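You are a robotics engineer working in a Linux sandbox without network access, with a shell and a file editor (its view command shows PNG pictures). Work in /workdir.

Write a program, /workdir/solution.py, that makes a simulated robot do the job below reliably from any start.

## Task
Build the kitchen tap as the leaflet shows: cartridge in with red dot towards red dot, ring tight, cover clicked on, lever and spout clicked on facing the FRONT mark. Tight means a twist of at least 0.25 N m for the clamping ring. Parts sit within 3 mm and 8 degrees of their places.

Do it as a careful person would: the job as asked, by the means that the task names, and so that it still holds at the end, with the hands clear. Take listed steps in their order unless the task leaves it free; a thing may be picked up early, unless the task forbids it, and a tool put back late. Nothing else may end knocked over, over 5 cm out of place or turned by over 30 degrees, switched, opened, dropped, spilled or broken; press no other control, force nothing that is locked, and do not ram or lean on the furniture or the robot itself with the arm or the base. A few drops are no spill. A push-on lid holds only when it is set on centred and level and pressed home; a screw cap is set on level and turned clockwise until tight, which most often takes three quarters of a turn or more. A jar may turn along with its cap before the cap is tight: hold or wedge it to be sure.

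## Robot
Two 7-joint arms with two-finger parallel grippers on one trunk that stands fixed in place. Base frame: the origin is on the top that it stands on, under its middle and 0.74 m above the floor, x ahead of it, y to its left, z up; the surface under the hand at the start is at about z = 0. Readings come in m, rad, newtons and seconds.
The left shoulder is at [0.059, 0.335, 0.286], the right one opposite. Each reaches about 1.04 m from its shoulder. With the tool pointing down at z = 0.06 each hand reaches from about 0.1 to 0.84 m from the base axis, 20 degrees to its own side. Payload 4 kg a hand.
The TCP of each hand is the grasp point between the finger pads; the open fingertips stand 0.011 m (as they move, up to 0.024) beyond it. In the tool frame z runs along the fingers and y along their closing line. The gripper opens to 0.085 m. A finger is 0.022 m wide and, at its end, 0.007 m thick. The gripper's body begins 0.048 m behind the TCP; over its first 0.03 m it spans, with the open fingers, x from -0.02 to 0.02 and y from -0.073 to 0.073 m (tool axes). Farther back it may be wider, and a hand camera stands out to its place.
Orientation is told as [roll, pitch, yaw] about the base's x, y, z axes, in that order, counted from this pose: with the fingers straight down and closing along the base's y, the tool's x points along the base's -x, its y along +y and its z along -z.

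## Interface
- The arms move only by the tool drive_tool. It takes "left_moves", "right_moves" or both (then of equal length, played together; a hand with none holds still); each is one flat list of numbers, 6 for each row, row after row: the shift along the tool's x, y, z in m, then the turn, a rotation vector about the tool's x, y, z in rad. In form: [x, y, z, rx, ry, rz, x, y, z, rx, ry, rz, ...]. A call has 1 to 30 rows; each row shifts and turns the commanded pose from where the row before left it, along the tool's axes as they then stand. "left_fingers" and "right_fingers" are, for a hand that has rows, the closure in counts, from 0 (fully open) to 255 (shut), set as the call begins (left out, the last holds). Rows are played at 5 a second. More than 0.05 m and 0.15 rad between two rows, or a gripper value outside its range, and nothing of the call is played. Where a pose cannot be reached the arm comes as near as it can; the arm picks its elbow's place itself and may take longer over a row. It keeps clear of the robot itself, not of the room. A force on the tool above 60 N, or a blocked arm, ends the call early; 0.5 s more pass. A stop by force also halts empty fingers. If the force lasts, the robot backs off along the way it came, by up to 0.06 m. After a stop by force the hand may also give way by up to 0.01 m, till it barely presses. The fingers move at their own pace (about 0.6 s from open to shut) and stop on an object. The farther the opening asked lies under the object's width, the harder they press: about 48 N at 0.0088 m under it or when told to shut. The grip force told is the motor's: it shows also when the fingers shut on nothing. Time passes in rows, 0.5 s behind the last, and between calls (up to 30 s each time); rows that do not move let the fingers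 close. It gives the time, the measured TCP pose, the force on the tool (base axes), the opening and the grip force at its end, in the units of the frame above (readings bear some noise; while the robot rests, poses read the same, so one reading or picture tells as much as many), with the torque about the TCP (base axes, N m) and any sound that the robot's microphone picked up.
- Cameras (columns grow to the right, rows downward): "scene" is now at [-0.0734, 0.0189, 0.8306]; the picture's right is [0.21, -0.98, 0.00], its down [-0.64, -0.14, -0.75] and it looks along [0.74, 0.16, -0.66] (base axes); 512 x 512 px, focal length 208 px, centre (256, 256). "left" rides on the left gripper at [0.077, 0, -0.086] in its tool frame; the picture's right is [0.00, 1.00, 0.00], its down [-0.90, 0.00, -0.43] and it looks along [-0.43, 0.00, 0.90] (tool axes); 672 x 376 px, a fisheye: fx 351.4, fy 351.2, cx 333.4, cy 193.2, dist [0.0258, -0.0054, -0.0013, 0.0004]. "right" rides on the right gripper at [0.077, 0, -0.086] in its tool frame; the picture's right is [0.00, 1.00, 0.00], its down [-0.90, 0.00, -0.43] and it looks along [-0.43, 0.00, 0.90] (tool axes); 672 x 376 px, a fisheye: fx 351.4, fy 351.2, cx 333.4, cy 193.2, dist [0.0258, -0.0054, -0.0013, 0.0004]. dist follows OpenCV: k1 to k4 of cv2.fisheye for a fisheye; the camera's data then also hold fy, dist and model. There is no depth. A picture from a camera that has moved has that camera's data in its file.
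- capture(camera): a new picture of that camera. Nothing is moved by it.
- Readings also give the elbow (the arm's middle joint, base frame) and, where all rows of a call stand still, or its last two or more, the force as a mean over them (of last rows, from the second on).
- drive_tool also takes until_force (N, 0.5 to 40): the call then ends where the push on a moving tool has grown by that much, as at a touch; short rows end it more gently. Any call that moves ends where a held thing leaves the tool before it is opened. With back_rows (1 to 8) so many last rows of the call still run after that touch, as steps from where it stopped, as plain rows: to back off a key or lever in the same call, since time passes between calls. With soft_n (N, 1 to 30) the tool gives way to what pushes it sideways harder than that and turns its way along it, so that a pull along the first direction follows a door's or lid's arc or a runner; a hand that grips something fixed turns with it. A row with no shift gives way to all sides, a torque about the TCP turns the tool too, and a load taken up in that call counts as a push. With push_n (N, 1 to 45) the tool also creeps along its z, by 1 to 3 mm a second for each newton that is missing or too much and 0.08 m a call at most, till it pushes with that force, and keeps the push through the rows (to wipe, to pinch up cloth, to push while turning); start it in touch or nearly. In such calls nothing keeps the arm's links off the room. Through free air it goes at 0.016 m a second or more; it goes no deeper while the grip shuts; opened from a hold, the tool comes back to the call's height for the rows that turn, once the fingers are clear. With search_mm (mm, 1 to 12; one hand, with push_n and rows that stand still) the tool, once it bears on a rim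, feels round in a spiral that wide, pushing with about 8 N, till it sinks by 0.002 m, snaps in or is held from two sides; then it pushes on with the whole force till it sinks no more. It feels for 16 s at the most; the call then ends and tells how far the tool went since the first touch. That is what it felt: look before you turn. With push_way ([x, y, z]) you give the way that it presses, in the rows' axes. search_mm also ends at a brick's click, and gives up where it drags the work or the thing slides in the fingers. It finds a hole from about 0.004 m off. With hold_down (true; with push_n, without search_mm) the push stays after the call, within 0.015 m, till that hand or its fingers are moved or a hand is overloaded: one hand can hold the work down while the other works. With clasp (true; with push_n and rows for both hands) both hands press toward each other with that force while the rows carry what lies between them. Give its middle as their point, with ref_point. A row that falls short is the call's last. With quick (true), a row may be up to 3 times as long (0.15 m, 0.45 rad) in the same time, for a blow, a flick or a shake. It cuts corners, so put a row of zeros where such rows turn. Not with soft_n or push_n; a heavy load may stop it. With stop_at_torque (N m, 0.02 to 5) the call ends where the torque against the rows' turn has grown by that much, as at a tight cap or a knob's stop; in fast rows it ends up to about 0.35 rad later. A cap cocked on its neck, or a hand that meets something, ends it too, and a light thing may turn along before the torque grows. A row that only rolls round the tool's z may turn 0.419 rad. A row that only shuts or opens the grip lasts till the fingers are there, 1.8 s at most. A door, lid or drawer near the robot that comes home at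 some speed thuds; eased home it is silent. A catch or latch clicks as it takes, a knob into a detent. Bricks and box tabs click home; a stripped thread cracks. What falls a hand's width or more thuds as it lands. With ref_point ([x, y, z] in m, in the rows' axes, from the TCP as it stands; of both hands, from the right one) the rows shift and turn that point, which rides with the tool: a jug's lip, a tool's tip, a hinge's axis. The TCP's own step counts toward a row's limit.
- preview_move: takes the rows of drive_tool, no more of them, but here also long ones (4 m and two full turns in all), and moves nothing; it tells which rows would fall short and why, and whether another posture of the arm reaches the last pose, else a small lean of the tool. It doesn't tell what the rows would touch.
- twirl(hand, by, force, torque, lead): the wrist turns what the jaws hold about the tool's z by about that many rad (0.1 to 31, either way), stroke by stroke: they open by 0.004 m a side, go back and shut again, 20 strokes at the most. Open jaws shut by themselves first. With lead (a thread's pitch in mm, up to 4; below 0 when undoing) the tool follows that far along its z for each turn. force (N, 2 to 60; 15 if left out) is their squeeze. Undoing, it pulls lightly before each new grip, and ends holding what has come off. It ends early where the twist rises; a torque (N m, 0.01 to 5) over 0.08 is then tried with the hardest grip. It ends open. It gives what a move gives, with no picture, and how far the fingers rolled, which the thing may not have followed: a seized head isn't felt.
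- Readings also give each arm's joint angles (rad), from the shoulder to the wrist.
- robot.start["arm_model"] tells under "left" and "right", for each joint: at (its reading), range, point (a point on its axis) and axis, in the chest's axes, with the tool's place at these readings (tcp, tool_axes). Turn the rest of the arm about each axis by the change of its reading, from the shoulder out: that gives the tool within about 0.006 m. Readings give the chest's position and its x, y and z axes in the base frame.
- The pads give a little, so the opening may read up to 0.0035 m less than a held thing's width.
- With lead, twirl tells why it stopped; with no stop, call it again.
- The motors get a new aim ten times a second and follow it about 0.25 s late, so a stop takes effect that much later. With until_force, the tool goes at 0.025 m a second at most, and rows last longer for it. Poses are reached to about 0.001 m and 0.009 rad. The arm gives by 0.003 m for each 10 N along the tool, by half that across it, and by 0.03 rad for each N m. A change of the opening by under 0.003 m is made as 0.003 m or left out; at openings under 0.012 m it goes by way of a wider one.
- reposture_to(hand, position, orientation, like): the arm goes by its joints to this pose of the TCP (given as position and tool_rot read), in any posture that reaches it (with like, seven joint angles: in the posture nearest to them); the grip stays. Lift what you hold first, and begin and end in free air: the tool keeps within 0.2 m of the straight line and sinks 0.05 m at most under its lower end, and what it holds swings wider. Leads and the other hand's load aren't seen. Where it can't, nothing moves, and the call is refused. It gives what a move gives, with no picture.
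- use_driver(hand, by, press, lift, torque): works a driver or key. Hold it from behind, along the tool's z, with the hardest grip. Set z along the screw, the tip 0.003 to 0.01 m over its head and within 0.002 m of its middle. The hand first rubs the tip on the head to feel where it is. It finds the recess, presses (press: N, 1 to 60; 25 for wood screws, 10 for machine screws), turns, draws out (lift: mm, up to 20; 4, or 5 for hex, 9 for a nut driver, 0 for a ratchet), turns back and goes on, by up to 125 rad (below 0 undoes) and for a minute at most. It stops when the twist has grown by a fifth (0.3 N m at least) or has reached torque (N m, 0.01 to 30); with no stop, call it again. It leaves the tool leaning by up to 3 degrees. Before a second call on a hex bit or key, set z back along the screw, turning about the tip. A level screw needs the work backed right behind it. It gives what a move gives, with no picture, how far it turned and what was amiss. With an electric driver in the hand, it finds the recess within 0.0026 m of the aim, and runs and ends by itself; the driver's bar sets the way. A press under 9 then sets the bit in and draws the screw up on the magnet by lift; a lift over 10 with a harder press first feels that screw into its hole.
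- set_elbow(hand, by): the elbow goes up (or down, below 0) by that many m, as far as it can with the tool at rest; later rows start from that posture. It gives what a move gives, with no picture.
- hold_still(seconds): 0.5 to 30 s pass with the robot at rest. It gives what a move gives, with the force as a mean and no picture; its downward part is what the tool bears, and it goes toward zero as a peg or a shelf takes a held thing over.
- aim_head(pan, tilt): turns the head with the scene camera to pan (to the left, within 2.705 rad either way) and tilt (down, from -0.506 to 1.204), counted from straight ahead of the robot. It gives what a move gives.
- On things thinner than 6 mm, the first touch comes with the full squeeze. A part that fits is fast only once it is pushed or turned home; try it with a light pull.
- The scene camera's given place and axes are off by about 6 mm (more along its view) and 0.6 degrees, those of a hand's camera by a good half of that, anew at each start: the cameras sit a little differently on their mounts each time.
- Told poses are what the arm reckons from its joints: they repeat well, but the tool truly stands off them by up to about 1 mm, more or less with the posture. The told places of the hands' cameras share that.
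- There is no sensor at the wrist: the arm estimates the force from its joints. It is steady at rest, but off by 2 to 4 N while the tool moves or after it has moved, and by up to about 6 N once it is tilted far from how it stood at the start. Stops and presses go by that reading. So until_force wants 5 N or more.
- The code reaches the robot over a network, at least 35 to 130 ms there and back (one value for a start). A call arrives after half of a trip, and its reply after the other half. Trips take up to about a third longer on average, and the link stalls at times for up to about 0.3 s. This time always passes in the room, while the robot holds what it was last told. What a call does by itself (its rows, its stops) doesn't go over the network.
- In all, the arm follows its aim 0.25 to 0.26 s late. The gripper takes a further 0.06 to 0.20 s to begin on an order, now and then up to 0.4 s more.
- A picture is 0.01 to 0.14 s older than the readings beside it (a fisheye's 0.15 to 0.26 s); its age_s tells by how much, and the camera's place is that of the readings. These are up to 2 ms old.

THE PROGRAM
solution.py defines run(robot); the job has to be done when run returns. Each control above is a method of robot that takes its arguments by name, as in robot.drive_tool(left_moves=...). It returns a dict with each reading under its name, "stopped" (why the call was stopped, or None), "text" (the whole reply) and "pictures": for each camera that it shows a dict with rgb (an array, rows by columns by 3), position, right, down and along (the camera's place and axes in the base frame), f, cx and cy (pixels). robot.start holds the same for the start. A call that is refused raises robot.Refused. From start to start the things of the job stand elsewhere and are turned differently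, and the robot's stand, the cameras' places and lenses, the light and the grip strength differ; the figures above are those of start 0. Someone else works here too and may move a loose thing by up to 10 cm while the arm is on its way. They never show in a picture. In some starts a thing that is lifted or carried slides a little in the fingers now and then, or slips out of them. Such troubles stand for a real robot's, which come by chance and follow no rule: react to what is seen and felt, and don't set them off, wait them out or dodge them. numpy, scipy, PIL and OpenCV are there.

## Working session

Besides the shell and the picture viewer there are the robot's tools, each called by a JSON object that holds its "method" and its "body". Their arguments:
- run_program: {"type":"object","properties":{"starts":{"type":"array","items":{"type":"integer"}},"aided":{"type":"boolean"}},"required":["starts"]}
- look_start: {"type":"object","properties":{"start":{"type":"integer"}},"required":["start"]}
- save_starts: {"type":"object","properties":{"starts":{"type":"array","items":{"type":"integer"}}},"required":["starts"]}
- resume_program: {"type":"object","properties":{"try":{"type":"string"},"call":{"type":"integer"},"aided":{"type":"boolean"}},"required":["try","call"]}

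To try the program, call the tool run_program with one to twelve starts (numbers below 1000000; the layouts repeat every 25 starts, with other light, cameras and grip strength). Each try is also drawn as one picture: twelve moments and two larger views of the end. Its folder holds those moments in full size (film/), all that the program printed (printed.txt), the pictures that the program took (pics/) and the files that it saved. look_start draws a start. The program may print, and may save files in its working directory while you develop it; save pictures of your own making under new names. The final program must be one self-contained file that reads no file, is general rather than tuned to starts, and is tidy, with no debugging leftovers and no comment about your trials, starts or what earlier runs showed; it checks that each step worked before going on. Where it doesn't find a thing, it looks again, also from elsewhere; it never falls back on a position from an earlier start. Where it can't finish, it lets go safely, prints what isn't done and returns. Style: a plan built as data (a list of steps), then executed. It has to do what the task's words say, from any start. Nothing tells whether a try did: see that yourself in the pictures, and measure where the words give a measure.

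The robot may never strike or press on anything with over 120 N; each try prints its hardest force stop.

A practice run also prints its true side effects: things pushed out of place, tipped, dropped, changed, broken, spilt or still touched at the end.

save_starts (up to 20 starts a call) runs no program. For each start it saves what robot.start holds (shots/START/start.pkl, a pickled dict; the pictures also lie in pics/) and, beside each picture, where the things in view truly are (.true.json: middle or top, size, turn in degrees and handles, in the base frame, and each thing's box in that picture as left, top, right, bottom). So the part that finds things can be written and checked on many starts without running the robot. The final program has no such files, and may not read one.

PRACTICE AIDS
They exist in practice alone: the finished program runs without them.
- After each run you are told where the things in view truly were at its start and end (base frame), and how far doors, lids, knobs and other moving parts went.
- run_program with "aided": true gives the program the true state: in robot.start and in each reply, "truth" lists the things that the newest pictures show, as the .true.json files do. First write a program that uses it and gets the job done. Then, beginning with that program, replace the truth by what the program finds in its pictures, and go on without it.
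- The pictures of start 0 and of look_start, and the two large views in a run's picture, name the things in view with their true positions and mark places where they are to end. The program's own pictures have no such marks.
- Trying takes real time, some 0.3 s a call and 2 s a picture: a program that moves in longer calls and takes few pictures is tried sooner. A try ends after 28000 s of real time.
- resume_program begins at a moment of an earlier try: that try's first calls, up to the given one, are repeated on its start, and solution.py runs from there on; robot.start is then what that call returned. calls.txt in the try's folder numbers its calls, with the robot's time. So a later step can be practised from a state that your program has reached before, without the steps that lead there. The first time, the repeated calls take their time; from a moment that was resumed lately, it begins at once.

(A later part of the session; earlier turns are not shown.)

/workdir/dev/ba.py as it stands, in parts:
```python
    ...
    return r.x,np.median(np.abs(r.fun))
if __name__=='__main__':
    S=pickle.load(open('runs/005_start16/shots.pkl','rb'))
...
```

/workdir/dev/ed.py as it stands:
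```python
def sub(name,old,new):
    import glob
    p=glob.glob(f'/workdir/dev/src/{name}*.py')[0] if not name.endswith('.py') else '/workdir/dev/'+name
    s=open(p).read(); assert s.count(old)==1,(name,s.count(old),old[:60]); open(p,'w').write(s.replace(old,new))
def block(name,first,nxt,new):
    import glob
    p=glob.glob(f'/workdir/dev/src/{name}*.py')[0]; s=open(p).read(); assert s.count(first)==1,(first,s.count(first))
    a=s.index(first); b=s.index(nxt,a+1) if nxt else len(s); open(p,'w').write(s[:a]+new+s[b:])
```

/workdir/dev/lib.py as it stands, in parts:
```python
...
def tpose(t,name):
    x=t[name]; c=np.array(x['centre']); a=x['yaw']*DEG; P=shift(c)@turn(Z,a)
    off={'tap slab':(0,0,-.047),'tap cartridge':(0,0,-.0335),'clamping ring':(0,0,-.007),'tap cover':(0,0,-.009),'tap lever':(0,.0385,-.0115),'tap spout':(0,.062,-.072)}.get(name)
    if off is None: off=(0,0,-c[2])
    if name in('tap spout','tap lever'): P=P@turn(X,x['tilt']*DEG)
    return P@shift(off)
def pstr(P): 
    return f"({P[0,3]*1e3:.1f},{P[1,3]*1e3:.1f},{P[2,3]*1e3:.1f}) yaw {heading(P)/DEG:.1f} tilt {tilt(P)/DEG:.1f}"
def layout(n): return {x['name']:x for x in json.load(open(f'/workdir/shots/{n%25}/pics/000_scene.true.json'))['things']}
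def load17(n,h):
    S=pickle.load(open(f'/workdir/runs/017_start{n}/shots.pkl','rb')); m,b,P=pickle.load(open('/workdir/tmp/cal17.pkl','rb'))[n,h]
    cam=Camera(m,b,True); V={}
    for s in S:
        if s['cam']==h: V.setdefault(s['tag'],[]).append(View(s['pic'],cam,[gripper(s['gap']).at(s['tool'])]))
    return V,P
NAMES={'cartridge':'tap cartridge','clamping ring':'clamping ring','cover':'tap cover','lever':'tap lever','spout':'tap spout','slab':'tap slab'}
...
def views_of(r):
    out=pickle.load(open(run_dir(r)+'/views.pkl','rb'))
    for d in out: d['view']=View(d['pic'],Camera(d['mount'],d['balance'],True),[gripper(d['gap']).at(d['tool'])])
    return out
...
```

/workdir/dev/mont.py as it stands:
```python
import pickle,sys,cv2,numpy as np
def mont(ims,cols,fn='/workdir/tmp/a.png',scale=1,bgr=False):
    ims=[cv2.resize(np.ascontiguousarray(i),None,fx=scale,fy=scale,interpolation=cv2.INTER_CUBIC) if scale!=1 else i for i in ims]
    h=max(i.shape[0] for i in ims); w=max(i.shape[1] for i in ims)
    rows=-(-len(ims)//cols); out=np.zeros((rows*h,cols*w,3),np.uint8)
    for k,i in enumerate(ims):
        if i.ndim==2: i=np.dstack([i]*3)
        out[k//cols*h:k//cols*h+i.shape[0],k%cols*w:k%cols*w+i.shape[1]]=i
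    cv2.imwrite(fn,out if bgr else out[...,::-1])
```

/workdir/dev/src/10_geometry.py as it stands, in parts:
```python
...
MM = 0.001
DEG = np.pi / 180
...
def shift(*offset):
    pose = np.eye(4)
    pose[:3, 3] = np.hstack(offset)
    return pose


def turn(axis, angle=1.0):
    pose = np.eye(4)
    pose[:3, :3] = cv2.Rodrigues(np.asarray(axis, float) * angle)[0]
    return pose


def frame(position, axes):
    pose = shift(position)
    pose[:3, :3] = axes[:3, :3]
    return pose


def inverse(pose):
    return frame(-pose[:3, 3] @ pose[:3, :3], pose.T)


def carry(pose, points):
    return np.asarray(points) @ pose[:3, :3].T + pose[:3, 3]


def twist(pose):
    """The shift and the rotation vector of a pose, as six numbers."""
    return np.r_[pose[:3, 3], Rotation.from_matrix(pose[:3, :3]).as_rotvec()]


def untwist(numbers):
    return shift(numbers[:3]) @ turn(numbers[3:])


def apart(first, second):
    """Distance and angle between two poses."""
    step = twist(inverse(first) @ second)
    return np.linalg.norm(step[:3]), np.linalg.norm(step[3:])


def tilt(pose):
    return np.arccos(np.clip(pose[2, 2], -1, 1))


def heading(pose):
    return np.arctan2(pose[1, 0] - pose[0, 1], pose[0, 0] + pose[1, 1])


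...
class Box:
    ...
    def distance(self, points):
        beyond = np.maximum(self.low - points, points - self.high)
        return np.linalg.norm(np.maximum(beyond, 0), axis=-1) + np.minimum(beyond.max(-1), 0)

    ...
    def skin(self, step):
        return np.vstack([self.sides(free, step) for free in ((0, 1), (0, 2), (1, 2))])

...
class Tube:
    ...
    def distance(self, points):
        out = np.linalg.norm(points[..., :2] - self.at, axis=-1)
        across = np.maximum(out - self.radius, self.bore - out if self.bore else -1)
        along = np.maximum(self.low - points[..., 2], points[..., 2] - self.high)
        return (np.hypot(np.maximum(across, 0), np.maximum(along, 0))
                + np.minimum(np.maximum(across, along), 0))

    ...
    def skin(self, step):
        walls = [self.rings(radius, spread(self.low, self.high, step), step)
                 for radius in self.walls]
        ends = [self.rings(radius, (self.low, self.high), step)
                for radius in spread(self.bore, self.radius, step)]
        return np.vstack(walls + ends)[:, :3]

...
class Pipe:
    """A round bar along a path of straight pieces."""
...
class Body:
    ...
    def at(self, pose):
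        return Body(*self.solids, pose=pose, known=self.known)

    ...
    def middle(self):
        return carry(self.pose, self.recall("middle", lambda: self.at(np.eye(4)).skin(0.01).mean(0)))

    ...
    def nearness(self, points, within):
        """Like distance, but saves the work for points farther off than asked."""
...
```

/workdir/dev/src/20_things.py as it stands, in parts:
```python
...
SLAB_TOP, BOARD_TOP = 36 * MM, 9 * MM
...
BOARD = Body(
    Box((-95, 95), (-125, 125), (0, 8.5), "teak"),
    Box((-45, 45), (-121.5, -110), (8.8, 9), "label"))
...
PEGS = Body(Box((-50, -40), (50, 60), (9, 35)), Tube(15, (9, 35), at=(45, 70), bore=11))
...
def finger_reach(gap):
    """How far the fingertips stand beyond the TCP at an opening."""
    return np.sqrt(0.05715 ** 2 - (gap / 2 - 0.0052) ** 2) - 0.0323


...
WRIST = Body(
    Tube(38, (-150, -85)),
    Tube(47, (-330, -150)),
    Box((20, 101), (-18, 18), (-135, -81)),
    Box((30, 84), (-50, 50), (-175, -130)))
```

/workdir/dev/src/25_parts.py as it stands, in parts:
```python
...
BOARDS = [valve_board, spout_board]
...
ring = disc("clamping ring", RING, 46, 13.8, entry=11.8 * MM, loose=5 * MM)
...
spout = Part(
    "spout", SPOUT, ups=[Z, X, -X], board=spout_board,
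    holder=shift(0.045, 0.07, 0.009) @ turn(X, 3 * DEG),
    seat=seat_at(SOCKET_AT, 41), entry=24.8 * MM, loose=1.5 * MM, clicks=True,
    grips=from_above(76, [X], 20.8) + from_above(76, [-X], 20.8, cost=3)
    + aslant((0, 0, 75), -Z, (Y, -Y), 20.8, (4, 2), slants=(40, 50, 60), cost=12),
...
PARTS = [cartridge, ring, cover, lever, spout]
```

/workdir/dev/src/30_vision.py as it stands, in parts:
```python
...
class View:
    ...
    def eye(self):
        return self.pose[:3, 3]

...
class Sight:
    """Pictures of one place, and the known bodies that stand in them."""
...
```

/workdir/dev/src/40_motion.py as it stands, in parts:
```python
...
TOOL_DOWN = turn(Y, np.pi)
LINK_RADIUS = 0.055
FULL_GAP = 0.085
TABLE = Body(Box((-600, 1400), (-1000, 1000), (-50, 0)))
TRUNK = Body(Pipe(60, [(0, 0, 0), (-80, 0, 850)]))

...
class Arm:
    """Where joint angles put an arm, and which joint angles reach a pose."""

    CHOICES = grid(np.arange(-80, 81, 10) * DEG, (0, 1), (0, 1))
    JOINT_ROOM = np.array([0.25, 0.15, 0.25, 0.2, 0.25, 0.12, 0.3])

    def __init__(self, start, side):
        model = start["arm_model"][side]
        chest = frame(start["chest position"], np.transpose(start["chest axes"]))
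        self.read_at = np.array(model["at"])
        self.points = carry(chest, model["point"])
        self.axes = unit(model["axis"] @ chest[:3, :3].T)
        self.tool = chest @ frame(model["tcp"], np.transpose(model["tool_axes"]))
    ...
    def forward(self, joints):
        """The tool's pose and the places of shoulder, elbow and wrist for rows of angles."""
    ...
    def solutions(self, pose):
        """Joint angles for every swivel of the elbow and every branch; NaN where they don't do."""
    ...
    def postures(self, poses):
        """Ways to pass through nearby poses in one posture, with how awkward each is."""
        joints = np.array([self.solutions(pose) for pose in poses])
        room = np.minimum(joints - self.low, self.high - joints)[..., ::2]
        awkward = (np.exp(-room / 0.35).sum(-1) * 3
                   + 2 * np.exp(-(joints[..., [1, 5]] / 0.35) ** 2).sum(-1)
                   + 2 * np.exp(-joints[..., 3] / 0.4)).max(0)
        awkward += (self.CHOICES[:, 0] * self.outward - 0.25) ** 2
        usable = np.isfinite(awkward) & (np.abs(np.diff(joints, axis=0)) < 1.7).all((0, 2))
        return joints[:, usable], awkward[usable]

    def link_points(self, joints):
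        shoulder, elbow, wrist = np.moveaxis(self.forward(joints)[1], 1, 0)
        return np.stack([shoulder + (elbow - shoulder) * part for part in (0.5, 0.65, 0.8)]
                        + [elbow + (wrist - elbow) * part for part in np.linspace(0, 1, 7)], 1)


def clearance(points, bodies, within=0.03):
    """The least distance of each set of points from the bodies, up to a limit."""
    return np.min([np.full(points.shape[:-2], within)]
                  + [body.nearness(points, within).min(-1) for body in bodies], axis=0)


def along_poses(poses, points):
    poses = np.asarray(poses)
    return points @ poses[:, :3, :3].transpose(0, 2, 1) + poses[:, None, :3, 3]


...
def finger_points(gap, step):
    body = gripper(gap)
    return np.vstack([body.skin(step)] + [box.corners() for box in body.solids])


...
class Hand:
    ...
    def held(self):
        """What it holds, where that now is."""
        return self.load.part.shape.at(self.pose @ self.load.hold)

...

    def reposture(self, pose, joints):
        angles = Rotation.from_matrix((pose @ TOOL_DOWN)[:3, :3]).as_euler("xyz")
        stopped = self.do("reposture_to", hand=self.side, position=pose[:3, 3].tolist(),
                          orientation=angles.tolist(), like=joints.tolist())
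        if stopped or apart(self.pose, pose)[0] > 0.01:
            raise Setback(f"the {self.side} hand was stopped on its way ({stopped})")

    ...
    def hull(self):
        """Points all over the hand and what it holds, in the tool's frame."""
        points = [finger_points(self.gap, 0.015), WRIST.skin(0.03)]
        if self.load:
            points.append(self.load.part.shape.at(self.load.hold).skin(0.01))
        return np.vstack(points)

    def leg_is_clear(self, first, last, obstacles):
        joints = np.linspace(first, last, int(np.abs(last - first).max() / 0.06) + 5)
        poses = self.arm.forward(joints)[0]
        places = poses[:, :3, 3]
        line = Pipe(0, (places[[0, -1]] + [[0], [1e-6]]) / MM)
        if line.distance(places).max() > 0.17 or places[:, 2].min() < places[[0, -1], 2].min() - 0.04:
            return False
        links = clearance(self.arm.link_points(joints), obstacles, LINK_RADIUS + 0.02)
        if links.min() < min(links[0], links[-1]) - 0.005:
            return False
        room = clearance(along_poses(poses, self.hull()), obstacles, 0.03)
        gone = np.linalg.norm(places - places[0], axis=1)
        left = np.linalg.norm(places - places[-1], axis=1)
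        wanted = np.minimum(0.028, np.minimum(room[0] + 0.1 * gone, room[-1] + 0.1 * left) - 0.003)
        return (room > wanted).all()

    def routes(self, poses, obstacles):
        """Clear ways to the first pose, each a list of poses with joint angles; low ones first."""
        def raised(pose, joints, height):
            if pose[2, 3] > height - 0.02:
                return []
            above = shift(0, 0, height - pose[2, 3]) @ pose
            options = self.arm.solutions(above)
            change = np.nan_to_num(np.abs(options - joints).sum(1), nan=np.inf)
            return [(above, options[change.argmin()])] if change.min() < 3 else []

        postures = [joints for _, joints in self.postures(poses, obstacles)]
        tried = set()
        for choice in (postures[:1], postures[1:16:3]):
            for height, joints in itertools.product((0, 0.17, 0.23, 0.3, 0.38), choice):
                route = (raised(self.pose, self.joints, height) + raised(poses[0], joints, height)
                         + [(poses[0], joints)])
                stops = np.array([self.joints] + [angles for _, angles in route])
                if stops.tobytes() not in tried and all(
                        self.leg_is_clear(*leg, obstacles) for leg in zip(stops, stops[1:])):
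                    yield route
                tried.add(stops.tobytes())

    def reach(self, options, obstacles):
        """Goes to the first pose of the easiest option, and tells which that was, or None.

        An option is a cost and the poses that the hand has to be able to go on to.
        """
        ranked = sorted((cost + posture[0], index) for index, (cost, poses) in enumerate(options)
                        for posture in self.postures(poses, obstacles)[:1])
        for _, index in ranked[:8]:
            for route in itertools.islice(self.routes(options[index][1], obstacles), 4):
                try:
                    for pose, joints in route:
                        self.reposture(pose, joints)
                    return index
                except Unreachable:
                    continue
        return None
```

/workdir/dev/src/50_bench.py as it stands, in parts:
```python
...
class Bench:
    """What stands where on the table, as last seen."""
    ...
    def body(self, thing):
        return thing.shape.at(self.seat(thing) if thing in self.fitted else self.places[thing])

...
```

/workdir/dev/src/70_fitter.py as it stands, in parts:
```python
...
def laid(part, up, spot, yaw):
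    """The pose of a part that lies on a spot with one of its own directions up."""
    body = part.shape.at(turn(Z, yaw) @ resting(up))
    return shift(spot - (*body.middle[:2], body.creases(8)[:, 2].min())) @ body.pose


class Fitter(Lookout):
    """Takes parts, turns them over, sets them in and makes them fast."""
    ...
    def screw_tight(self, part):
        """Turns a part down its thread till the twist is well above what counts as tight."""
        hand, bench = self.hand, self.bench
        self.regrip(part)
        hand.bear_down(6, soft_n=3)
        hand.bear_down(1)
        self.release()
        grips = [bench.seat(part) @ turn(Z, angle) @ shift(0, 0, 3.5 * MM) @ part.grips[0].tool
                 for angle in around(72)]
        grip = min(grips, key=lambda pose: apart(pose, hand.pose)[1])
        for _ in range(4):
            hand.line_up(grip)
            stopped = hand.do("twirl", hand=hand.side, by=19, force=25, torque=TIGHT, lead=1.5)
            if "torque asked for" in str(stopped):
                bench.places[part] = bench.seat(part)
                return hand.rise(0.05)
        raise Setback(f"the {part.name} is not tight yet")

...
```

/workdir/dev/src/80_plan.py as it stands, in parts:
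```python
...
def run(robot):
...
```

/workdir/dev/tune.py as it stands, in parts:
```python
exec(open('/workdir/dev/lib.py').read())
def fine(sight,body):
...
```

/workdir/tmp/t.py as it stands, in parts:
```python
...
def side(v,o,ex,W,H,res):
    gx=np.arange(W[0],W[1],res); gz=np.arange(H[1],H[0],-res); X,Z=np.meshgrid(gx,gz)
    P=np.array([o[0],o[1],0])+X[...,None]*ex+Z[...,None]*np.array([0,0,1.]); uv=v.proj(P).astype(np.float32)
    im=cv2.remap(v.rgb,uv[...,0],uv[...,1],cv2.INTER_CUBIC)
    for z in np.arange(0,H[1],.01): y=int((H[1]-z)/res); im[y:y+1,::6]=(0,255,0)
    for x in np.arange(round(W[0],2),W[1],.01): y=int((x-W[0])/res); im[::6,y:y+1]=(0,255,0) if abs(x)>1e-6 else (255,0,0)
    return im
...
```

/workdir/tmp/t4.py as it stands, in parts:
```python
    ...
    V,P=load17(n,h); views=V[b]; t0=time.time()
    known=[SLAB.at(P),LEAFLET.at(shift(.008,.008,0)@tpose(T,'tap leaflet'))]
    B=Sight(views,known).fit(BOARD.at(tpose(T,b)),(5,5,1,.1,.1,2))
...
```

View /workdir/tmp/a.png

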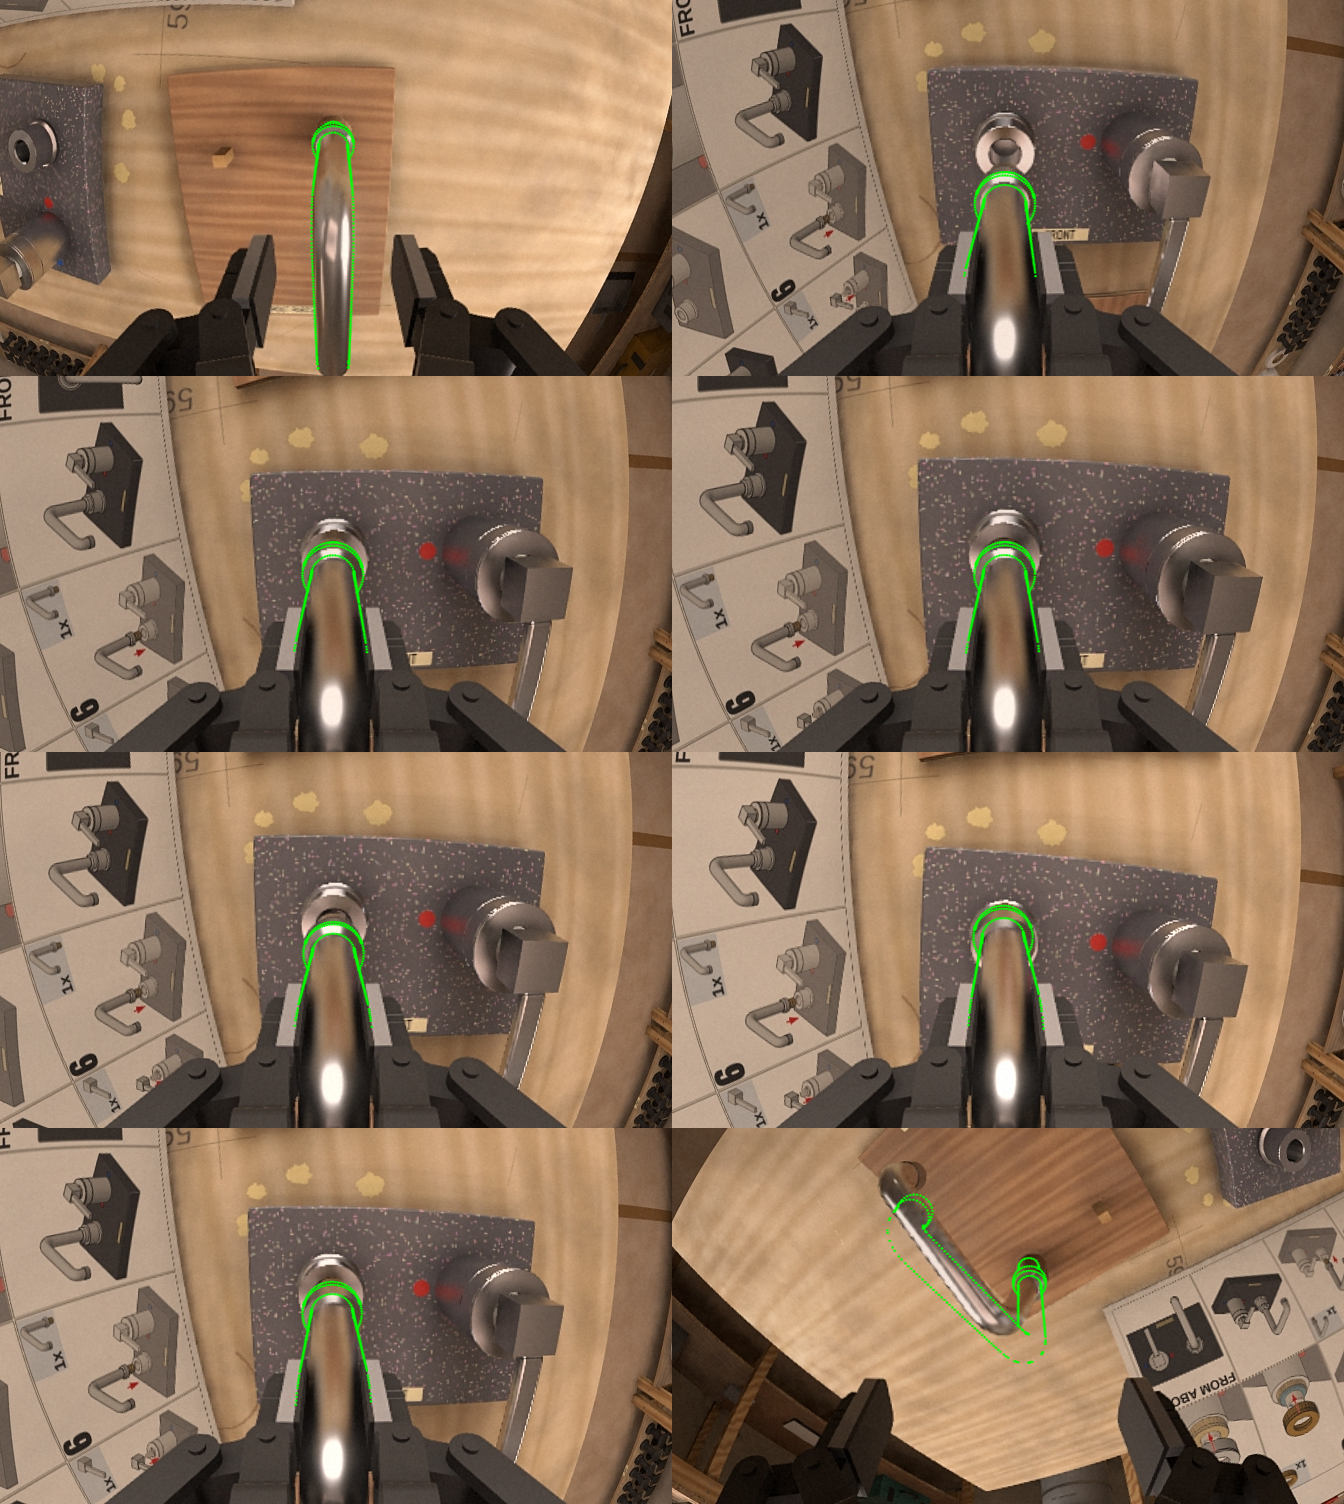

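```bash
cd /workdir
python - <<'E'
import pickle,json,numpy as np
np.set_printoptions(precision=3,suppress=True,linewidth=170)
S=pickle.load(open('/workdir/shots/1/start.pkl','rb'))
print(S.keys()); print(S['arm_model']['left']['range'])
for n in range(25):
    T=json.load(open(f'/workdir/shots/{n}/pics/000_scene.true.json'))['things']
    print(n,' | '.join(f"{x['name'].replace('tap ','')[:7]} {x['centre'][0]:.2f},{x['centre'][1]:.2f},{x['centre'][2]:.3f} y{x['yaw']:.0f} t{x['tilt']}" for x in T))
E
```

```text
dict_keys(['stopped', 'text', 't', 'left_position', 'left_tool_rot', 'left_ft_force', 'left_ft_torque', 'left_finger_gap', 'left_finger_force', 'left_joint angles', 'left_elbow', 'right_position', 'right_tool_rot', 'right_ft_force', 'right_ft_torque', 'right_finger_gap', 'right_finger_force', 'right_joint angles', 'right_elbow', 'chest position', 'chest axes', 'head pan, tilt', 'pictures', 'arm_model'])
[[-3.05433, 3.05433], [-2.19911, 2.19911], [-3.05433, 3.05433], [0.03491, 2.53073], [-3.05433, 3.05433], [-2.04204, 2.04204], [-3.05433, 3.05433]]
0 slab 0.54,0.01,0.047 y6 t0 | cartrid 0.57,-0.27,0.052 y80 t0 | clampin 0.59,-0.17,0.016 y-144 t0 | cover 0.48,-0.21,0.018 y80 t0 | lever 0.50,0.16,0.011 y26 t17 | spout 0.51,0.34,0.080 y90 t3 | valve p 0.52,-0.22,0.009 y80 t0 | spout p 0.51,0.29,0.018 y90 t0 | leaflet 0.25,-0.06,0.133 y88 t0
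1 slab 0.46,0.02,0.047 y-58 t0 | cartrid 0.28,-0.24,0.052 y41 t0 | clampin 0.34,-0.19,0.016 y41 t0 | cover 0.24,-0.16,0.018 y-54 t0 | lever 0.58,0.17,0.029 y42 t2 | spout 0.66,0.22,0.080 y42 t3 | leaflet 0.34,0.26,0.133 y43 t0 | spout p 0.63,0.19,0.018 y42 t0 | valve p 0.27,-0.18,0.009 y41 t0
2 slab 0.49,-0.01,0.047 y36 t0 | cartrid 0.28,-0.25,0.052 y41 t0 | clampin 0.34,-0.19,0.016 y41 t0 | cover 0.25,-0.14,0.018 y61 t0 | lever 0.61,0.19,0.029 y50 t2 | spout 0.68,0.25,0.080 y50 t3 | leaflet 0.32,0.23,0.133 y44 t0 | valve p 0.27,-0.18,0.009 y41 t0 | spout p 0.66,0.21,0.018 y50 t0
3 slab 0.47,0.00,0.047 y43 t0 | cartrid 0.32,-0.21,0.052 y45 t0 | clampin 0.37,-0.15,0.016 y45 t0 | cover 0.27,-0.11,0.018 y45 t0 | lever 0.58,0.18,0.015 y-52 t13 | spout 0.67,0.24,0.080 y56 t3 | leaflet 0.34,0.28,0.133 y41 t0 | valve p 0.31,-0.15,0.009 y45 t0 | spout p 0.65,0.20,0.018 y56 t0
4 slab 0.50,-0.01,0.047 y64 t0 | cartrid 0.28,-0.21,0.052 y-58 t0 | clampin 0.35,-0.17,0.016 y-137 t0 | cover 0.26,-0.12,0.018 y33 t0 | lever 0.59,0.18,0.029 y45 t2 | spout 0.67,0.23,0.080 y45 t3 | leaflet 0.27,0.19,0.133 y45 t0 | spout p 0.64,0.20,0.018 y45 t0 | valve p 0.28,-0.16,0.009 y33 t0
5 slab 0.47,0.03,0.047 y-50 t0 | cartrid 0.28,-0.22,0.052 y42 t0 | clampin 0.35,-0.17,0.016 y42 t0 | cover 0.27,-0.13,0.018 y-14 t0 | lever 0.62,0.19,0.029 y52 t2 | spout 0.68,0.25,0.080 y52 t3 | leaflet 0.31,0.25,0.133 y46 t0 | spout p 0.66,0.21,0.018 y52 t0 | valve p 0.28,-0.15,0.009 y42 t0
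6 slab 0.44,0.07,0.047 y133 t0 | cartrid 0.22,-0.13,0.035 y-4 t73 | clampin 0.29,-0.13,0.016 y-164 t0 | cover 0.21,-0.09,0.018 y47 t0 | lever 0.58,0.23,0.029 y52 t2 | spout 0.65,0.29,0.080 y52 t3 | leaflet 0.29,0.28,0.133 y45 t0 | valve p 0.25,-0.12,0.009 y47 t0 | spout p 0.62,0.26,0.018 y52 t0
7 slab 0.42,0.07,0.047 y-133 t0 | cartrid 0.27,-0.18,0.052 y47 t0 | clampin 0.33,-0.12,0.016 y47 t0 | cover 0.22,-0.08,0.018 y47 t0 | lever 0.56,0.19,0.015 y64 t11 | spout 0.63,0.27,0.080 y45 t3 | leaflet 0.27,0.27,0.133 y40 t0 | spout p 0.60,0.23,0.018 y45 t0 | valve p 0.26,-0.11,0.009 y47 t0
8 slab 0.45,0.05,0.047 y60 t0 | cartrid 0.28,-0.25,0.052 y35 t0 | clampin 0.34,-0.20,0.016 y35 t0 | cover 0.25,-0.15,0.018 y35 t0 | lever 0.56,0.19,0.015 y-137 t11 | spout 0.67,0.23,0.080 y45 t3 | leaflet 0.34,0.28,0.133 y52 t0 | spout p 0.64,0.20,0.018 y45 t0 | valve p 0.28,-0.18,0.009 y35 t0
9 slab 0.52,-0.01,0.047 y132 t0 | cartrid 0.29,-0.23,0.052 y52 t0 | clampin 0.34,-0.17,0.016 y52 t0 | cover 0.25,-0.13,0.018 y-47 t0 | lever 0.62,0.21,0.029 y40 t2 | spout 0.70,0.26,0.080 y40 t3 | leaflet 0.30,0.24,0.133 y46 t0 | valve p 0.28,-0.17,0.009 y52 t0 | spout p 0.67,0.23,0.018 y40 t0
10 slab 0.42,0.00,0.047 y43 t0 | cartrid 0.23,-0.21,0.052 y38 t0 | clampin 0.29,-0.17,0.016 y-62 t0 | cover 0.20,-0.10,0.018 y38 t0 | lever 0.48,0.20,0.015 y-178 t11 | spout 0.59,0.23,0.080 y45 t3 | leaflet 0.20,0.20,0.133 y47 t0 | spout p 0.57,0.20,0.018 y45 t0 | valve p 0.23,-0.14,0.009 y38 t0
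11 slab 0.52,-0.02,0.047 y-50 t0 | cartrid 0.27,-0.24,0.052 y42 t0 | clampin 0.33,-0.21,0.016 y128 t0 | cover 0.23,-0.14,0.018 y42 t0 | lever 0.61,0.19,0.029 y51 t2 | spout 0.68,0.25,0.080 y51 t3 | leaflet 0.30,0.23,0.133 y47 t0 | valve p 0.26,-0.17,0.009 y42 t0 | spout p 0.65,0.21,0.018 y51 t0
12 slab 0.47,0.07,0.047 y-51 t0 | cartrid 0.28,-0.24,0.052 y34 t0 | clampin 0.35,-0.19,0.016 y34 t0 | cover 0.25,-0.15,0.018 y166 t0 | lever 0.59,0.18,0.029 y45 t2 | spout 0.67,0.23,0.080 y45 t3 | leaflet 0.30,0.22,0.133 y47 t0 | valve p 0.28,-0.17,0.009 y34 t0 | spout p 0.64,0.20,0.018 y45 t0
13 slab 0.48,0.00,0.047 y33 t0 | cartrid 0.31,-0.21,0.052 y45 t0 | clampin 0.37,-0.15,0.016 y45 t0 | cover 0.27,-0.13,0.018 y22 t0 | lever 0.60,0.18,0.029 y44 t2 | spout 0.67,0.24,0.080 y44 t3 | leaflet 0.36,0.29,0.133 y39 t0 | valve p 0.30,-0.14,0.009 y45 t0 | spout p 0.64,0.20,0.018 y44 t0
14 slab 0.44,0.06,0.047 y51 t0 | cartrid 0.29,-0.22,0.052 y48 t0 | clampin 0.34,-0.16,0.016 y-175 t0 | cover 0.25,-0.12,0.018 y48 t0 | lever 0.61,0.20,0.029 y38 t2 | spout 0.69,0.25,0.080 y38 t3 | leaflet 0.28,0.20,0.133 y44 t0 | valve p 0.28,-0.15,0.009 y48 t0 | spout p 0.66,0.21,0.018 y38 t0
15 slab 0.51,0.03,0.047 y-38 t0 | cartrid 0.33,-0.21,0.052 y52 t0 | clampin 0.38,-0.15,0.016 y52 t0 | cover 0.29,-0.11,0.018 y48 t0 | lever 0.61,0.19,0.029 y49 t2 | spout 0.68,0.25,0.080 y49 t3 | leaflet 0.31,0.24,0.133 y46 t0 | valve p 0.32,-0.15,0.009 y52 t0 | spout p 0.65,0.21,0.018 y50 t0
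16 slab 0.51,-0.01,0.047 y94 t0 | cartrid 0.52,-0.30,0.052 y95 t0 | clampin 0.51,-0.22,0.016 y95 t0 | cover 0.41,-0.27,0.018 y95 t0 | lever 0.44,0.20,0.029 y85 t2 | spout 0.46,0.29,0.080 y85 t3 | valve p 0.46,-0.27,0.009 y95 t0 | spout p 0.46,0.24,0.018 y85 t0 | leaflet 0.19,0.00,0.133 y89 t0
17 slab 0.48,0.01,0.047 y-37 t0 | cartrid 0.29,-0.23,0.052 y37 t0 | clampin 0.36,-0.20,0.016 y83 t0 | cover 0.27,-0.12,0.018 y37 t0 | lever 0.58,0.15,0.015 y-1 t11 | spout 0.64,0.22,0.080 y49 t3 | leaflet 0.30,0.23,0.133 y44 t0 | spout p 0.62,0.18,0.018 y49 t0 | valve p 0.29,-0.16,0.009 y37 t0
18 slab 0.48,0.02,0.047 y-4 t0 | cartrid 0.29,-0.23,0.052 y43 t0 | clampin 0.35,-0.15,0.016 y170 t0 | cover 0.25,-0.12,0.018 y43 t0 | lever 0.60,0.18,0.015 y131 t11 | spout 0.67,0.23,0.080 y45 t3 | leaflet 0.38,0.30,0.133 y42 t0 | spout p 0.64,0.20,0.018 y45 t0 | valve p 0.28,-0.16,0.009 y43 t0
19 slab 0.50,-0.03,0.047 y-64 t0 | cartrid 0.28,-0.23,0.052 y40 t0 | clampin 0.34,-0.18,0.016 y40 t0 | cover 0.25,-0.15,0.018 y-151 t0 | lever 0.60,0.19,0.029 y38 t2 | spout 0.68,0.24,0.080 y38 t3 | leaflet 0.27,0.21,0.133 y42 t0 | spout p 0.65,0.21,0.018 y38 t0 | valve p 0.27,-0.17,0.009 y40 t0
20 slab 0.51,0.01,0.047 y73 t0 | cartrid 0.52,-0.29,0.052 y89 t0 | clampin 0.53,-0.22,0.016 y111 t0 | cover 0.42,-0.25,0.018 y89 t0 | lever 0.45,0.22,0.029 y86 t2 | spout 0.46,0.31,0.080 y86 t3 | valve p 0.46,-0.25,0.009 y89 t0 | spout p 0.47,0.26,0.018 y86 t0 | leaflet 0.20,-0.04,0.133 y85 t0
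21 slab 0.46,0.03,0.047 y-8 t0 | cartrid 0.31,-0.26,0.052 y110 t0 | clampin 0.35,-0.18,0.016 y57 t0 | cover 0.24,-0.16,0.018 y57 t0 | lever 0.62,0.21,0.029 y41 t2 | spout 0.70,0.27,0.080 y41 t3 | leaflet 0.37,0.29,0.133 y46 t0 | valve p 0.28,-0.18,0.009 y57 t0 | spout p 0.67,0.23,0.018 y41 t0
22 slab 0.50,-0.05,0.047 y-46 t0 | cartrid 0.31,-0.23,0.052 y54 t0 | clampin 0.36,-0.17,0.016 y54 t0 | cover 0.24,-0.15,0.018 y-26 t0 | lever 0.59,0.17,0.029 y47 t2 | spout 0.66,0.22,0.080 y47 t3 | leaflet 0.23,0.17,0.133 y46 t0 | spout p 0.63,0.19,0.018 y47 t0 | valve p 0.29,-0.17,0.009 y54 t0
23 slab 0.48,-0.02,0.047 y-52 t0 | cartrid 0.34,-0.29,0.026 y57 t90 | clampin 0.34,-0.17,0.016 y54 t0 | cover 0.23,-0.15,0.018 y54 t0 | lever 0.61,0.20,0.029 y43 t2 | spout 0.68,0.25,0.080 y43 t3 | leaflet 0.24,0.17,0.133 y42 t0 | spout p 0.65,0.21,0.018 y43 t0 | valve p 0.27,-0.17,0.009 y54 t0
24 slab 0.47,0.01,0.047 y124 t0 | cartrid 0.32,-0.23,0.052 y54 t0 | clampin 0.37,-0.16,0.016 y54 t0 | cover 0.26,-0.13,0.018 y54 t0 | lever 0.59,0.18,0.029 y45 t2 | spout 0.67,0.23,0.080 y45 t3 | leaflet 0.27,0.20,0.133 y38 t0 | spout p 0.64,0.20,0.018 y45 t0 | valve p 0.30,-0.16,0.009 y54 t0
```

```bash
cd /workdir; cat > tmp/e.py <<'E'
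exec(open('/workdir/dev/ed.py').read())
sub('40','JOINT_ROOM = np.array([0.25, 0.15, 0.25, 0.2, 0.25, 0.12, 0.3])','JOINT_ROOM = np.array([0.25, 0.15, 0.25, 0.07, 0.25, 0.12, 0.3])')
sub('40','''                   + 2 * np.exp(-joints[..., 3] / 0.4)).max(0)''','''                   + 4 * np.exp(-joints[..., 3] / 0.4)).max(0)''')
sub('40','''    def link_points(self, joints):''','''    def stages(self, first, last):
        """Joint angles to halt at, so that the tool never strays far from a straight line."""
        places = self.forward(np.linspace(first, last, 15))[0][:, :3, 3]
        line = Pipe(0, (places[[0, -1]] + [[0], [1e-6]]) / MM)
        if line.distance(places).max() < 0.16 and places[:, 2].min() > places[[0, -1], 2].min() - 0.035:
            return [last]
        return self.stages(first, (first + last) / 2) + self.stages((first + last) / 2, last)

    def link_points(self, joints):''')
block('40','    def leg_is_clear','    def reach(','''    def leg_is_clear(self, first, last, obstacles):
        joints = np.linspace(first, last, int(np.abs(last - first).max() / 0.06) + 5)
        links = clearance(self.arm.link_points(joints), obstacles, LINK_RADIUS + 0.02)
        if links.min() < min(links[0], links[-1]) - 0.005:
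            return False
        poses = self.arm.forward(joints)[0]
        gone, left = (np.linalg.norm(poses[:, :3, 3] - poses[end, :3, 3], axis=1) for end in (0, -1))
        room = clearance(along_poses(poses, self.hull()), obstacles, 0.03)
        wanted = np.minimum(0.028, np.minimum(room[0] + 0.1 * gone, room[-1] + 0.1 * left) - 0.003)
        return (room > wanted).all()

    def routes(self, poses, obstacles):
        """Clear ways to the first pose, each a list of joint angles; low and direct ones first."""
        def nearest(pose, joints):
            options = self.arm.solutions(pose)
            change = np.nan_to_num(np.abs(options - joints).sum(1), nan=np.inf)
            return [options[change.argmin()]] if change.min() < 3 else []

        def raised(pose, joints, height):
            rise = height - pose[2, 3]
            return nearest(shift(0, 0, rise) @ pose, joints) if rise > 0.02 else []

        def candidates():
            postures = [joints for _, joints in self.postures(poses, obstacles)]
            for choice in (postures[:1], postures[1:16:3]):
                for height, joints in itertools.product((0, 0.17, 0.23, 0.3, 0.38), choice):
                    yield raised(self.pose, self.joints, height) + raised(poses[0], joints, height) + [joints]
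            for joints, (_, aloft) in itertools.product(postures[:4:3], self.postures([ALOFT], obstacles)[:9:2]):
                yield raised(self.pose, self.joints, 0.38) + [aloft] + raised(poses[0], joints, 0.38) + [joints]

        is_clear = functools.cache(lambda first, last: self.leg_is_clear(
            np.array(first), np.array(last), obstacles))
        for route in dict.fromkeys(tuple(map(tuple, [self.joints, *route])) for route in candidates()):
            legs = list(zip(route, route[1:]))
            if all(is_clear(*leg) for leg in legs):
                yield [stage for leg in legs for stage in self.arm.stages(*np.array(leg))]

''')
sub('40','''                    for pose, joints in route:
                        self.reposture(pose, joints)
''','''                    for joints in route[:-1]:
                        self.reposture(self.arm.forward(joints[None])[0][0], joints)
                    self.reposture(options[index][1][0], route[-1])
''')
sub('40','''FULL_GAP = 0.085
''','''FULL_GAP = 0.085
ALOFT = shift(0.52, 0, 0.42) @ turn(Z, np.pi) @ TOOL_DOWN
''')
E
python tmp/e.py
cat > dev/dry.py <<'E'
# offline stand-in: kinematics + oracle vision, to test planning.  usage: dry.py layouts [drop part] [seeds]
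exec(open('/workdir/dev/lib.py').read())
import traceback,copy
np.seterr(all='ignore')
def true_world(n):
    t=layout(n); W={}
    W[slab]=shift(t['tap slab']['centre'][:2],0)@turn(Z,t['tap slab']['yaw']*DEG)
    for b in BOARDS: W[b]=shift(t[b.name]['centre'][:2],0)@turn(Z,t[b.name]['yaw']*DEG)
    x=t['tap leaflet']; W[leaflet]=shift(x['centre'][:2],0)@turn(Z,x['yaw']*DEG)@shift(0,.0005,0)
    for p in PARTS: W[p]=tpose(t,NAMES[p.name])
    W[spout]=W[spout_board]@spout.holder
    x=t['tap cartridge']
    if x['tilt']>10:
        W[cartridge]=pickle.load(open('/workdir/tmp/lying.pkl','rb'))[n%25]
    return W
class Fake:
    class Refused(Exception): pass
    def __init__(s,n,drop=None,seed=0):
        s.start=pickle.load(open(f'/workdir/shots/{n}/start.pkl','rb')); s.r=dict(s.start); s.W=true_world(n); s.held={}; s.calls=0; s.warn=[]
        s.arm={k:Arm(s.start,k) for k in('left','right')}; s.drop=drop; s.rng=np.random.default_rng(seed); s.fast=set(); s.dropped=None
    def pose(s,h): return frame(s.r[h+'_position'],Rotation.from_euler('xyz',s.r[h+'_tool_rot']).as_matrix())@TOOL_DOWN
    def put(s,h,P,q):
        s.r[h+'_position']=P[:3,3].copy(); s.r[h+'_tool_rot']=Rotation.from_matrix((P@TOOL_DOWN)[:3,:3]).as_euler('xyz'); s.r[h+'_joint angles']=np.array(q)
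        if h in s.held: s.W[s.held[h][0]]=P@s.held[h][1]
    def reply(s,stopped=None,text=''):
        s.calls+=1; s.r=dict(s.r,stopped=stopped,text=text,t=s.r['t']+3); return s.r
    def bodies(s,*wo): return {t:t.shape.at(P) for t,P in s.W.items() if t not in wo}
    def check(s,h,P,what):
        part=s.held.get(h,(None,))[0]; pts=carry(P,np.vstack([finger_points(round(s.r[h+'_finger_gap']+.002,4),.01),WRIST.skin(.03)]))
        for t,b in list(s.bodies(part).items())+[(None,TABLE)]:
            d=b.nearness(pts,.003).min()
            if d<-.0007 and not(t in PARTS and t.clicks and d>-.004): s.note(f'HIT hand {what} {t and t.name} {d*1e3:.0f}')
            if part is not None:
                d=b.nearness(part.shape.at(P@s.held[h][1]).skin(.006),.003).min()
                near=apart(P@s.held[h][1],s.W[slab]@part.seat@np.eye(4))[0]<.04 or t is part.board
                if d<-.003 and not near: s.note(f'HIT {part.name} {what} {t and t.name} {d*1e3:.0f}')
    def note(s,x):
        x+=' in '+'/'.join([f.name for f in traceback.extract_stack() if f.filename.endswith(('60_lookout.py','70_fitter.py'))][-2:])
        if x not in s.warn: s.warn.append(x)
    def reposture_to(s,hand,position,orientation,like):
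        P=frame(position,Rotation.from_euler('xyz',orientation).as_matrix())@TOOL_DOWN
        for T in s.arm[hand].forward(np.linspace(s.r[hand+'_joint angles'],like,8))[0][1:-1]: s.check(hand,T,'reposture')
        s.put(hand,P,like); s.check(hand,P,'reposture')
        if hand in s.held and s.held[hand][0] is s.drop: s.fall(hand)
        return s.reply()
    def fall(s,h):
        part,_=s.held.pop(h); s.drop=None; s.r[h+'_finger_gap']=0.; a=s.W[part][:3,3]; b=true_world_cache[part][:3,3]
        for _ in range(1000):
            up=part.ups[s.rng.integers(len(part.ups))]
            if (part is lever or part is spout) and up[2]==1 or part.is_round and up[0]==1 and s.rng.random()<.8: continue
            f=s.rng.random(); xy=(a*f+b*(1-f))[:2]+s.rng.normal(0,.04,2)
            for floor in(0,BOARD_TOP,SLAB_TOP):
                P=laid(part,up,np.r_[xy,floor],s.rng.random()*6.28); sk=part.shape.at(P).skin(.004); O=[TABLE,*s.bodies(part).values()]
                if clearance(sk,O)>-.0008 and clearance(np.r_[part.shape.at(P).middle[:2],floor][None],O)<.0015:
                    s.W[part]=P; s.dropped=f'{part.name} up{np.round(up,1)} {pstr(P)}'; return
    def drive_tool(s,left_moves=None,right_moves=None,left_fingers=None,right_fingers=None,push_n=None,**k):
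        h='left' if left_moves else 'right'; rows=np.reshape(left_moves or right_moves,(-1,6)); f=left_fingers if left_moves else right_fingers
        P=s.pose(h); A=s.arm[h]; q=np.array(s.r[h+'_joint angles']); text=''
        if f is not None:
            gap=.085*(1-f/255)
            if h in s.held and gap>s.r[h+'_finger_gap']+.002:
                part,_=s.held.pop(h)
                if part is lever and tilt(s.W[part])<.1 and s.W[part][2,3]<.016:
                    s.W[part]=laid(part,part.ups[1],np.r_[part.shape.at(s.W[part]).middle[:2],BOARD_TOP],heading(s.W[part]))
            elif gap<s.r[h+'_finger_gap']:
                for part in PARTS:
                    L=carry(inverse(P),part.shape.at(s.W[part]).skin(.002)); tip=finger_reach(.03)
                    L=L[(abs(L[:,0])<.011)&(L[:,2]<tip)&(L[:,2]>tip-.037)&(abs(L[:,1])<s.r[h+'_finger_gap']/2)]
                    if len(L) and np.ptp(L[:,1])>gap and part not in s.fast: gap=np.ptp(L[:,1]); s.held[h]=(part,inverse(P)@s.W[part]); break
            s.r[h+'_finger_gap']=gap
        for row in rows:
            if not row.any(): continue
            P0=P; P=P@untwist(row); goal=A.forward(q[None])[0][0]@untwist(row)
            for _ in range(3):
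                F=A.forward(np.vstack([q,q+np.eye(7)*1e-4]))[0]; J=np.array([twist(inverse(F[0])@G) for G in F[1:]]).T/1e-4
                q=q+np.linalg.pinv(J,1e-3)@twist(inverse(F[0])@goal)
            if (q<A.low).any() or (q>A.high).any(): s.note(f'LIMIT {h} joint {np.flatnonzero((q<A.low)|(q>A.high))+1}')
            s.put(h,P,q); s.check(h,P,'slide')
        s.r[h+'_ft_force']=np.array([0,0,push_n or 0.])
        if push_n and push_n>15:
            for part in PARTS:
                seat=s.W[slab]@part.seat; off=(inverse(seat)@s.W[part])[:3,3]
                if part not in s.fast and np.hypot(*off[:2])<.002 and off[2]<part.entry:
                    if h in s.held: s.put(h,shift(0,0,-off[2])@P,q)
                    else: s.W[part]=shift(0,0,-off[2])@s.W[part]
                    if part.clicks: text='heard: snap'; s.fast.add(part)
                    elif push_n>25: s.fast.add(part)
        return s.reply(text=text)
    def twirl(s,**k): s.W[ring]=s.W[slab]@ring.seat; s.fast.add(ring); return s.reply('torque asked for')
    def hold_still(s,**k): return s.reply()
    def aim_head(s,**k): return s.reply()
    def capture(s,camera):
        p=dict(s.start['pictures'][camera]); p['rgb']=np.zeros((8,8,3)); return {'pictures':{camera:p}}
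R=[None]
def truth_for(body):
    if body.solids is BOARD.solids: return min((R[0].W[b] for b in BOARDS),key=lambda P:apart(P,body.pose)[0])
    for t,P in R[0].W.items():
        if t.shape.solids is body.solids: return P
def _fit(self,body,give,pivot=None,reaches=None):
    P=truth_for(body)
    t=[t for t in R[0].W if t.shape.solids is body.solids]
    if t and t[0].is_round: P=min((P@turn(Z,a) for a in [heading(inverse(P)@body.pose)]),key=lambda Q:apart(Q,body.pose)[1])
    return body.at(P) if apart(P,body.pose)[0]<.012 else body
def _support(self,body):
    if body.solids is PEGS.solids: return float(apart(body.pose,R[0].W[spout_board])[0]<.01)
    return .5*(apart(truth_for(body),body.pose)[0]<.002)
def _cand(self,thing,views,centre,half,cell=0):
    Ps=[R[0].W[b] for b in BOARDS] if thing is any_board else [R[0].W[thing]]
    Ps=sorted(Ps,key=lambda P:np.linalg.norm(P[:2,3]-centre[:2]))
    return [(.5,thing.shape.at(P)) for P in Ps if np.abs(thing.shape.at(P).middle-centre)[:2].max()<half]
Sight.fit=_fit; Sight.support=_support; Bench.candidates=_cand; calibrate=lambda *a:True; balance_colours=lambda *a:None
_took=[]
_take=Fitter.take
def take(self,part,holds): _take(self,part,holds); _took.append(f'{part.name[:3]}:{self.hand.side[0]}{tilt(self.hand.pose@TOOL_DOWN)/DEG:.0f}')
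Fitter.take=take
def dry(n,drop=None,seed=0):
    global true_world_cache
    R[0]=f=Fake(n,drop,seed+100*n); true_world_cache=dict(f.W); _took.clear(); t=time.process_time(); out=[]
    globals()['print']=lambda *a:out.append(' '.join(map(str,a)))
    try:
        if drop is not None:
            for p in PARTS[:PARTS.index(drop)]: pass
        run(f)
    except Exception: out.append(traceback.format_exc())
    del globals()['print']
    bad=[o for o in out if not o.startswith('Done')]; bad=[f'{o} x{bad.count(o)}' for o in dict.fromkeys(bad) if not o.startswith('NOT')]+[o for o in bad if o.startswith('NOT')][:1]
    print(n,seed,'OK ' if len(f.fast)==5 else 'FAIL',f'{f.calls}c {time.process_time()-t:.0f}s',' '.join(_took),f.dropped or '',*['\n     '+b for b in bad+f.warn],flush=True)
if __name__=='__main__':
    for n in eval(sys.argv[1]):
        for seed in range(int(sys.argv[3]) if len(sys.argv)>3 else 1): dry(n,eval(sys.argv[2]) if len(sys.argv)>2 else None,seed)
E
cat > tmp/v1.py <<'E'
exec(open('/workdir/dev/lib.py').read())
out={}
for n in (31,48):
    V,P=load17(n,'right'); t=layout(n); b=Bench(); b.places={slab:P if isinstance(P,np.ndarray) else P.pose}
    for x in BOARDS: b.places[x]=shift(t[x.name]['centre'][:2],0)@turn(Z,t[x.name]['yaw']*DEG)
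    c=b.candidates(cartridge,V['tap cartridge'],np.array(t['tap cartridge']['centre']),.08); print(n,c[0][0],pstr(c[0][1].pose)); out[n%25]=c[0][1].pose
pickle.dump(out,open('/workdir/tmp/lying.pkl','wb'))
print(pstr(views_of('021_start30')[20]['places']['leaflet']), layout(30)['tap leaflet'])
E
python tmp/v1.py; export OMP_NUM_THREADS=1 OPENBLAS_NUM_THREADS=1; time python dev/dry.py "[1,5]"
```

```text
31 0.3795195357669782 (235.0,-159.4,24.8) yaw -25.3 tilt 72.8
48 0.41673072550578616 (314.3,-275.3,25.6) yaw -20.5 tilt 89.9
(306.2,243.4,-0.5) yaw 46.3 tilt 0.7 {'name': 'tap leaflet', 'centre': [0.314, 0.246, 0.133], 'size': [0.42, 0.193, 0.265], 'yaw': 46.0, 'tilt': 0, 'foot_top_z': [0.0, 0.265], 'box': [145, 216, 251, 321]}
1 0 FAIL 18c 1s   
     Traceback (most recent call last):
  File "/workdir/dev/dry.py", line 123, in dry
    run(f)
    ~~~^^^
  File "/workdir/dev/src/80_plan.py", line 67, in run
    if persist(fitter, Fitter.take_stock):
       ~~~~~~~^^^^^^^^^^^^^^^^^^^^^^^^^^^
  File "/workdir/dev/src/80_plan.py", line 49, in persist
    action(fitter, *arguments)
    ~~~~~~^^^^^^^^^^^^^^^^^^^^
  File "/workdir/dev/src/60_lookout.py", line 124, in take_stock
    views = self.survey(pose[:3, 3])
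  File "/workdir/dev/src/60_lookout.py", line 139, in survey
    self.use(self.hands_for(centre)[0])
    ~~~~~~~~^^^^^^^^^^^^^^^^^^^^^^^^^^^
  File "/workdir/dev/src/60_lookout.py", line 51, in use
    self.learn_camera()
    ~~~~~~~~~~~~~~~~~^^
  File "/workdir/dev/src/60_lookout.py", line 88, in learn_camera
    bench.places[slab] = bench.sight(views, slab).fit(bench.body(slab), FLAT_GIVE).pose
                         ~~~~~~~~~~~~~~~~~~~~~~~~~~~~^^^^^^^^^^^^^^^^^^^^^^^^^^^^^
  File "/workdir/dev/dry.py", line 103, in _fit
    return body.at(P) if apart(P,body.pose)[0]<.012 else body
                         ~~~~~^^^^^^^^^^^^^
  File "/workdir/dev/src/10_geometry.py", line 70, in apart
    step = twist(inverse(first) @ second)
                 ~~~~~~~^^^^^^^
  File "/workdir/dev/src/10_geometry.py", line 52, in inverse
    return frame(-pose[:3, 3] @ pose[:3, :3], pose.T)
                  ~~~~^^^^^^^
TypeError: 'NoneType' object is not subscriptable
 x1
5 0 FAIL 18c 1s   
     Traceback (most recent call last):
  File "/workdir/dev/dry.py", line 123, in dry
    run(f)
    ~~~^^^
  File "/workdir/dev/src/80_plan.py", line 67, in run
    if persist(fitter, Fitter.take_stock):
       ~~~~~~~^^^^^^^^^^^^^^^^^^^^^^^^^^^
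  File "/workdir/dev/src/80_plan.py", line 49, in persist
    action(fitter, *arguments)
    ~~~~~~^^^^^^^^^^^^^^^^^^^^
  File "/workdir/dev/src/60_lookout.py", line 124, in take_stock
    views = self.survey(pose[:3, 3])
  File "/workdir/dev/src/60_lookout.py", line 139, in survey
    self.use(self.hands_for(centre)[0])
    ~~~~~~~~^^^^^^^^^^^^^^^^^^^^^^^^^^^
  File "/workdir/dev/src/60_lookout.py", line 51, in use
    self.learn_camera()
    ~~~~~~~~~~~~~~~~~^^
  File "/workdir/dev/src/60_lookout.py", line 88, in learn_camera
    bench.places[slab] = bench.sight(views, slab).fit(bench.body(slab), FLAT_GIVE).pose
                         ~~~~~~~~~~~~~~~~~~~~~~~~~~~~^^^^^^^^^^^^^^^^^^^^^^^^^^^^^
  File "/workdir/dev/dry.py", line 103, in _fit
    return body.at(P) if apart(P,body.pose)[0]<.012 else body
                         ~~~~~^^^^^^^^^^^^^
  File "/workdir/dev/src/10_geometry.py", line 70, in apart
    step = twist(inverse(first) @ second)
                 ~~~~~~~^^^^^^^
  File "/workdir/dev/src/10_geometry.py", line 52, in inverse
    return frame(-pose[:3, 3] @ pose[:3, :3], pose.T)
                  ~~~~^^^^^^^
TypeError: 'NoneType' object is not subscriptable
 x1
real	0m3.449s
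user	0m3.007s
sys	0m0.055s
```

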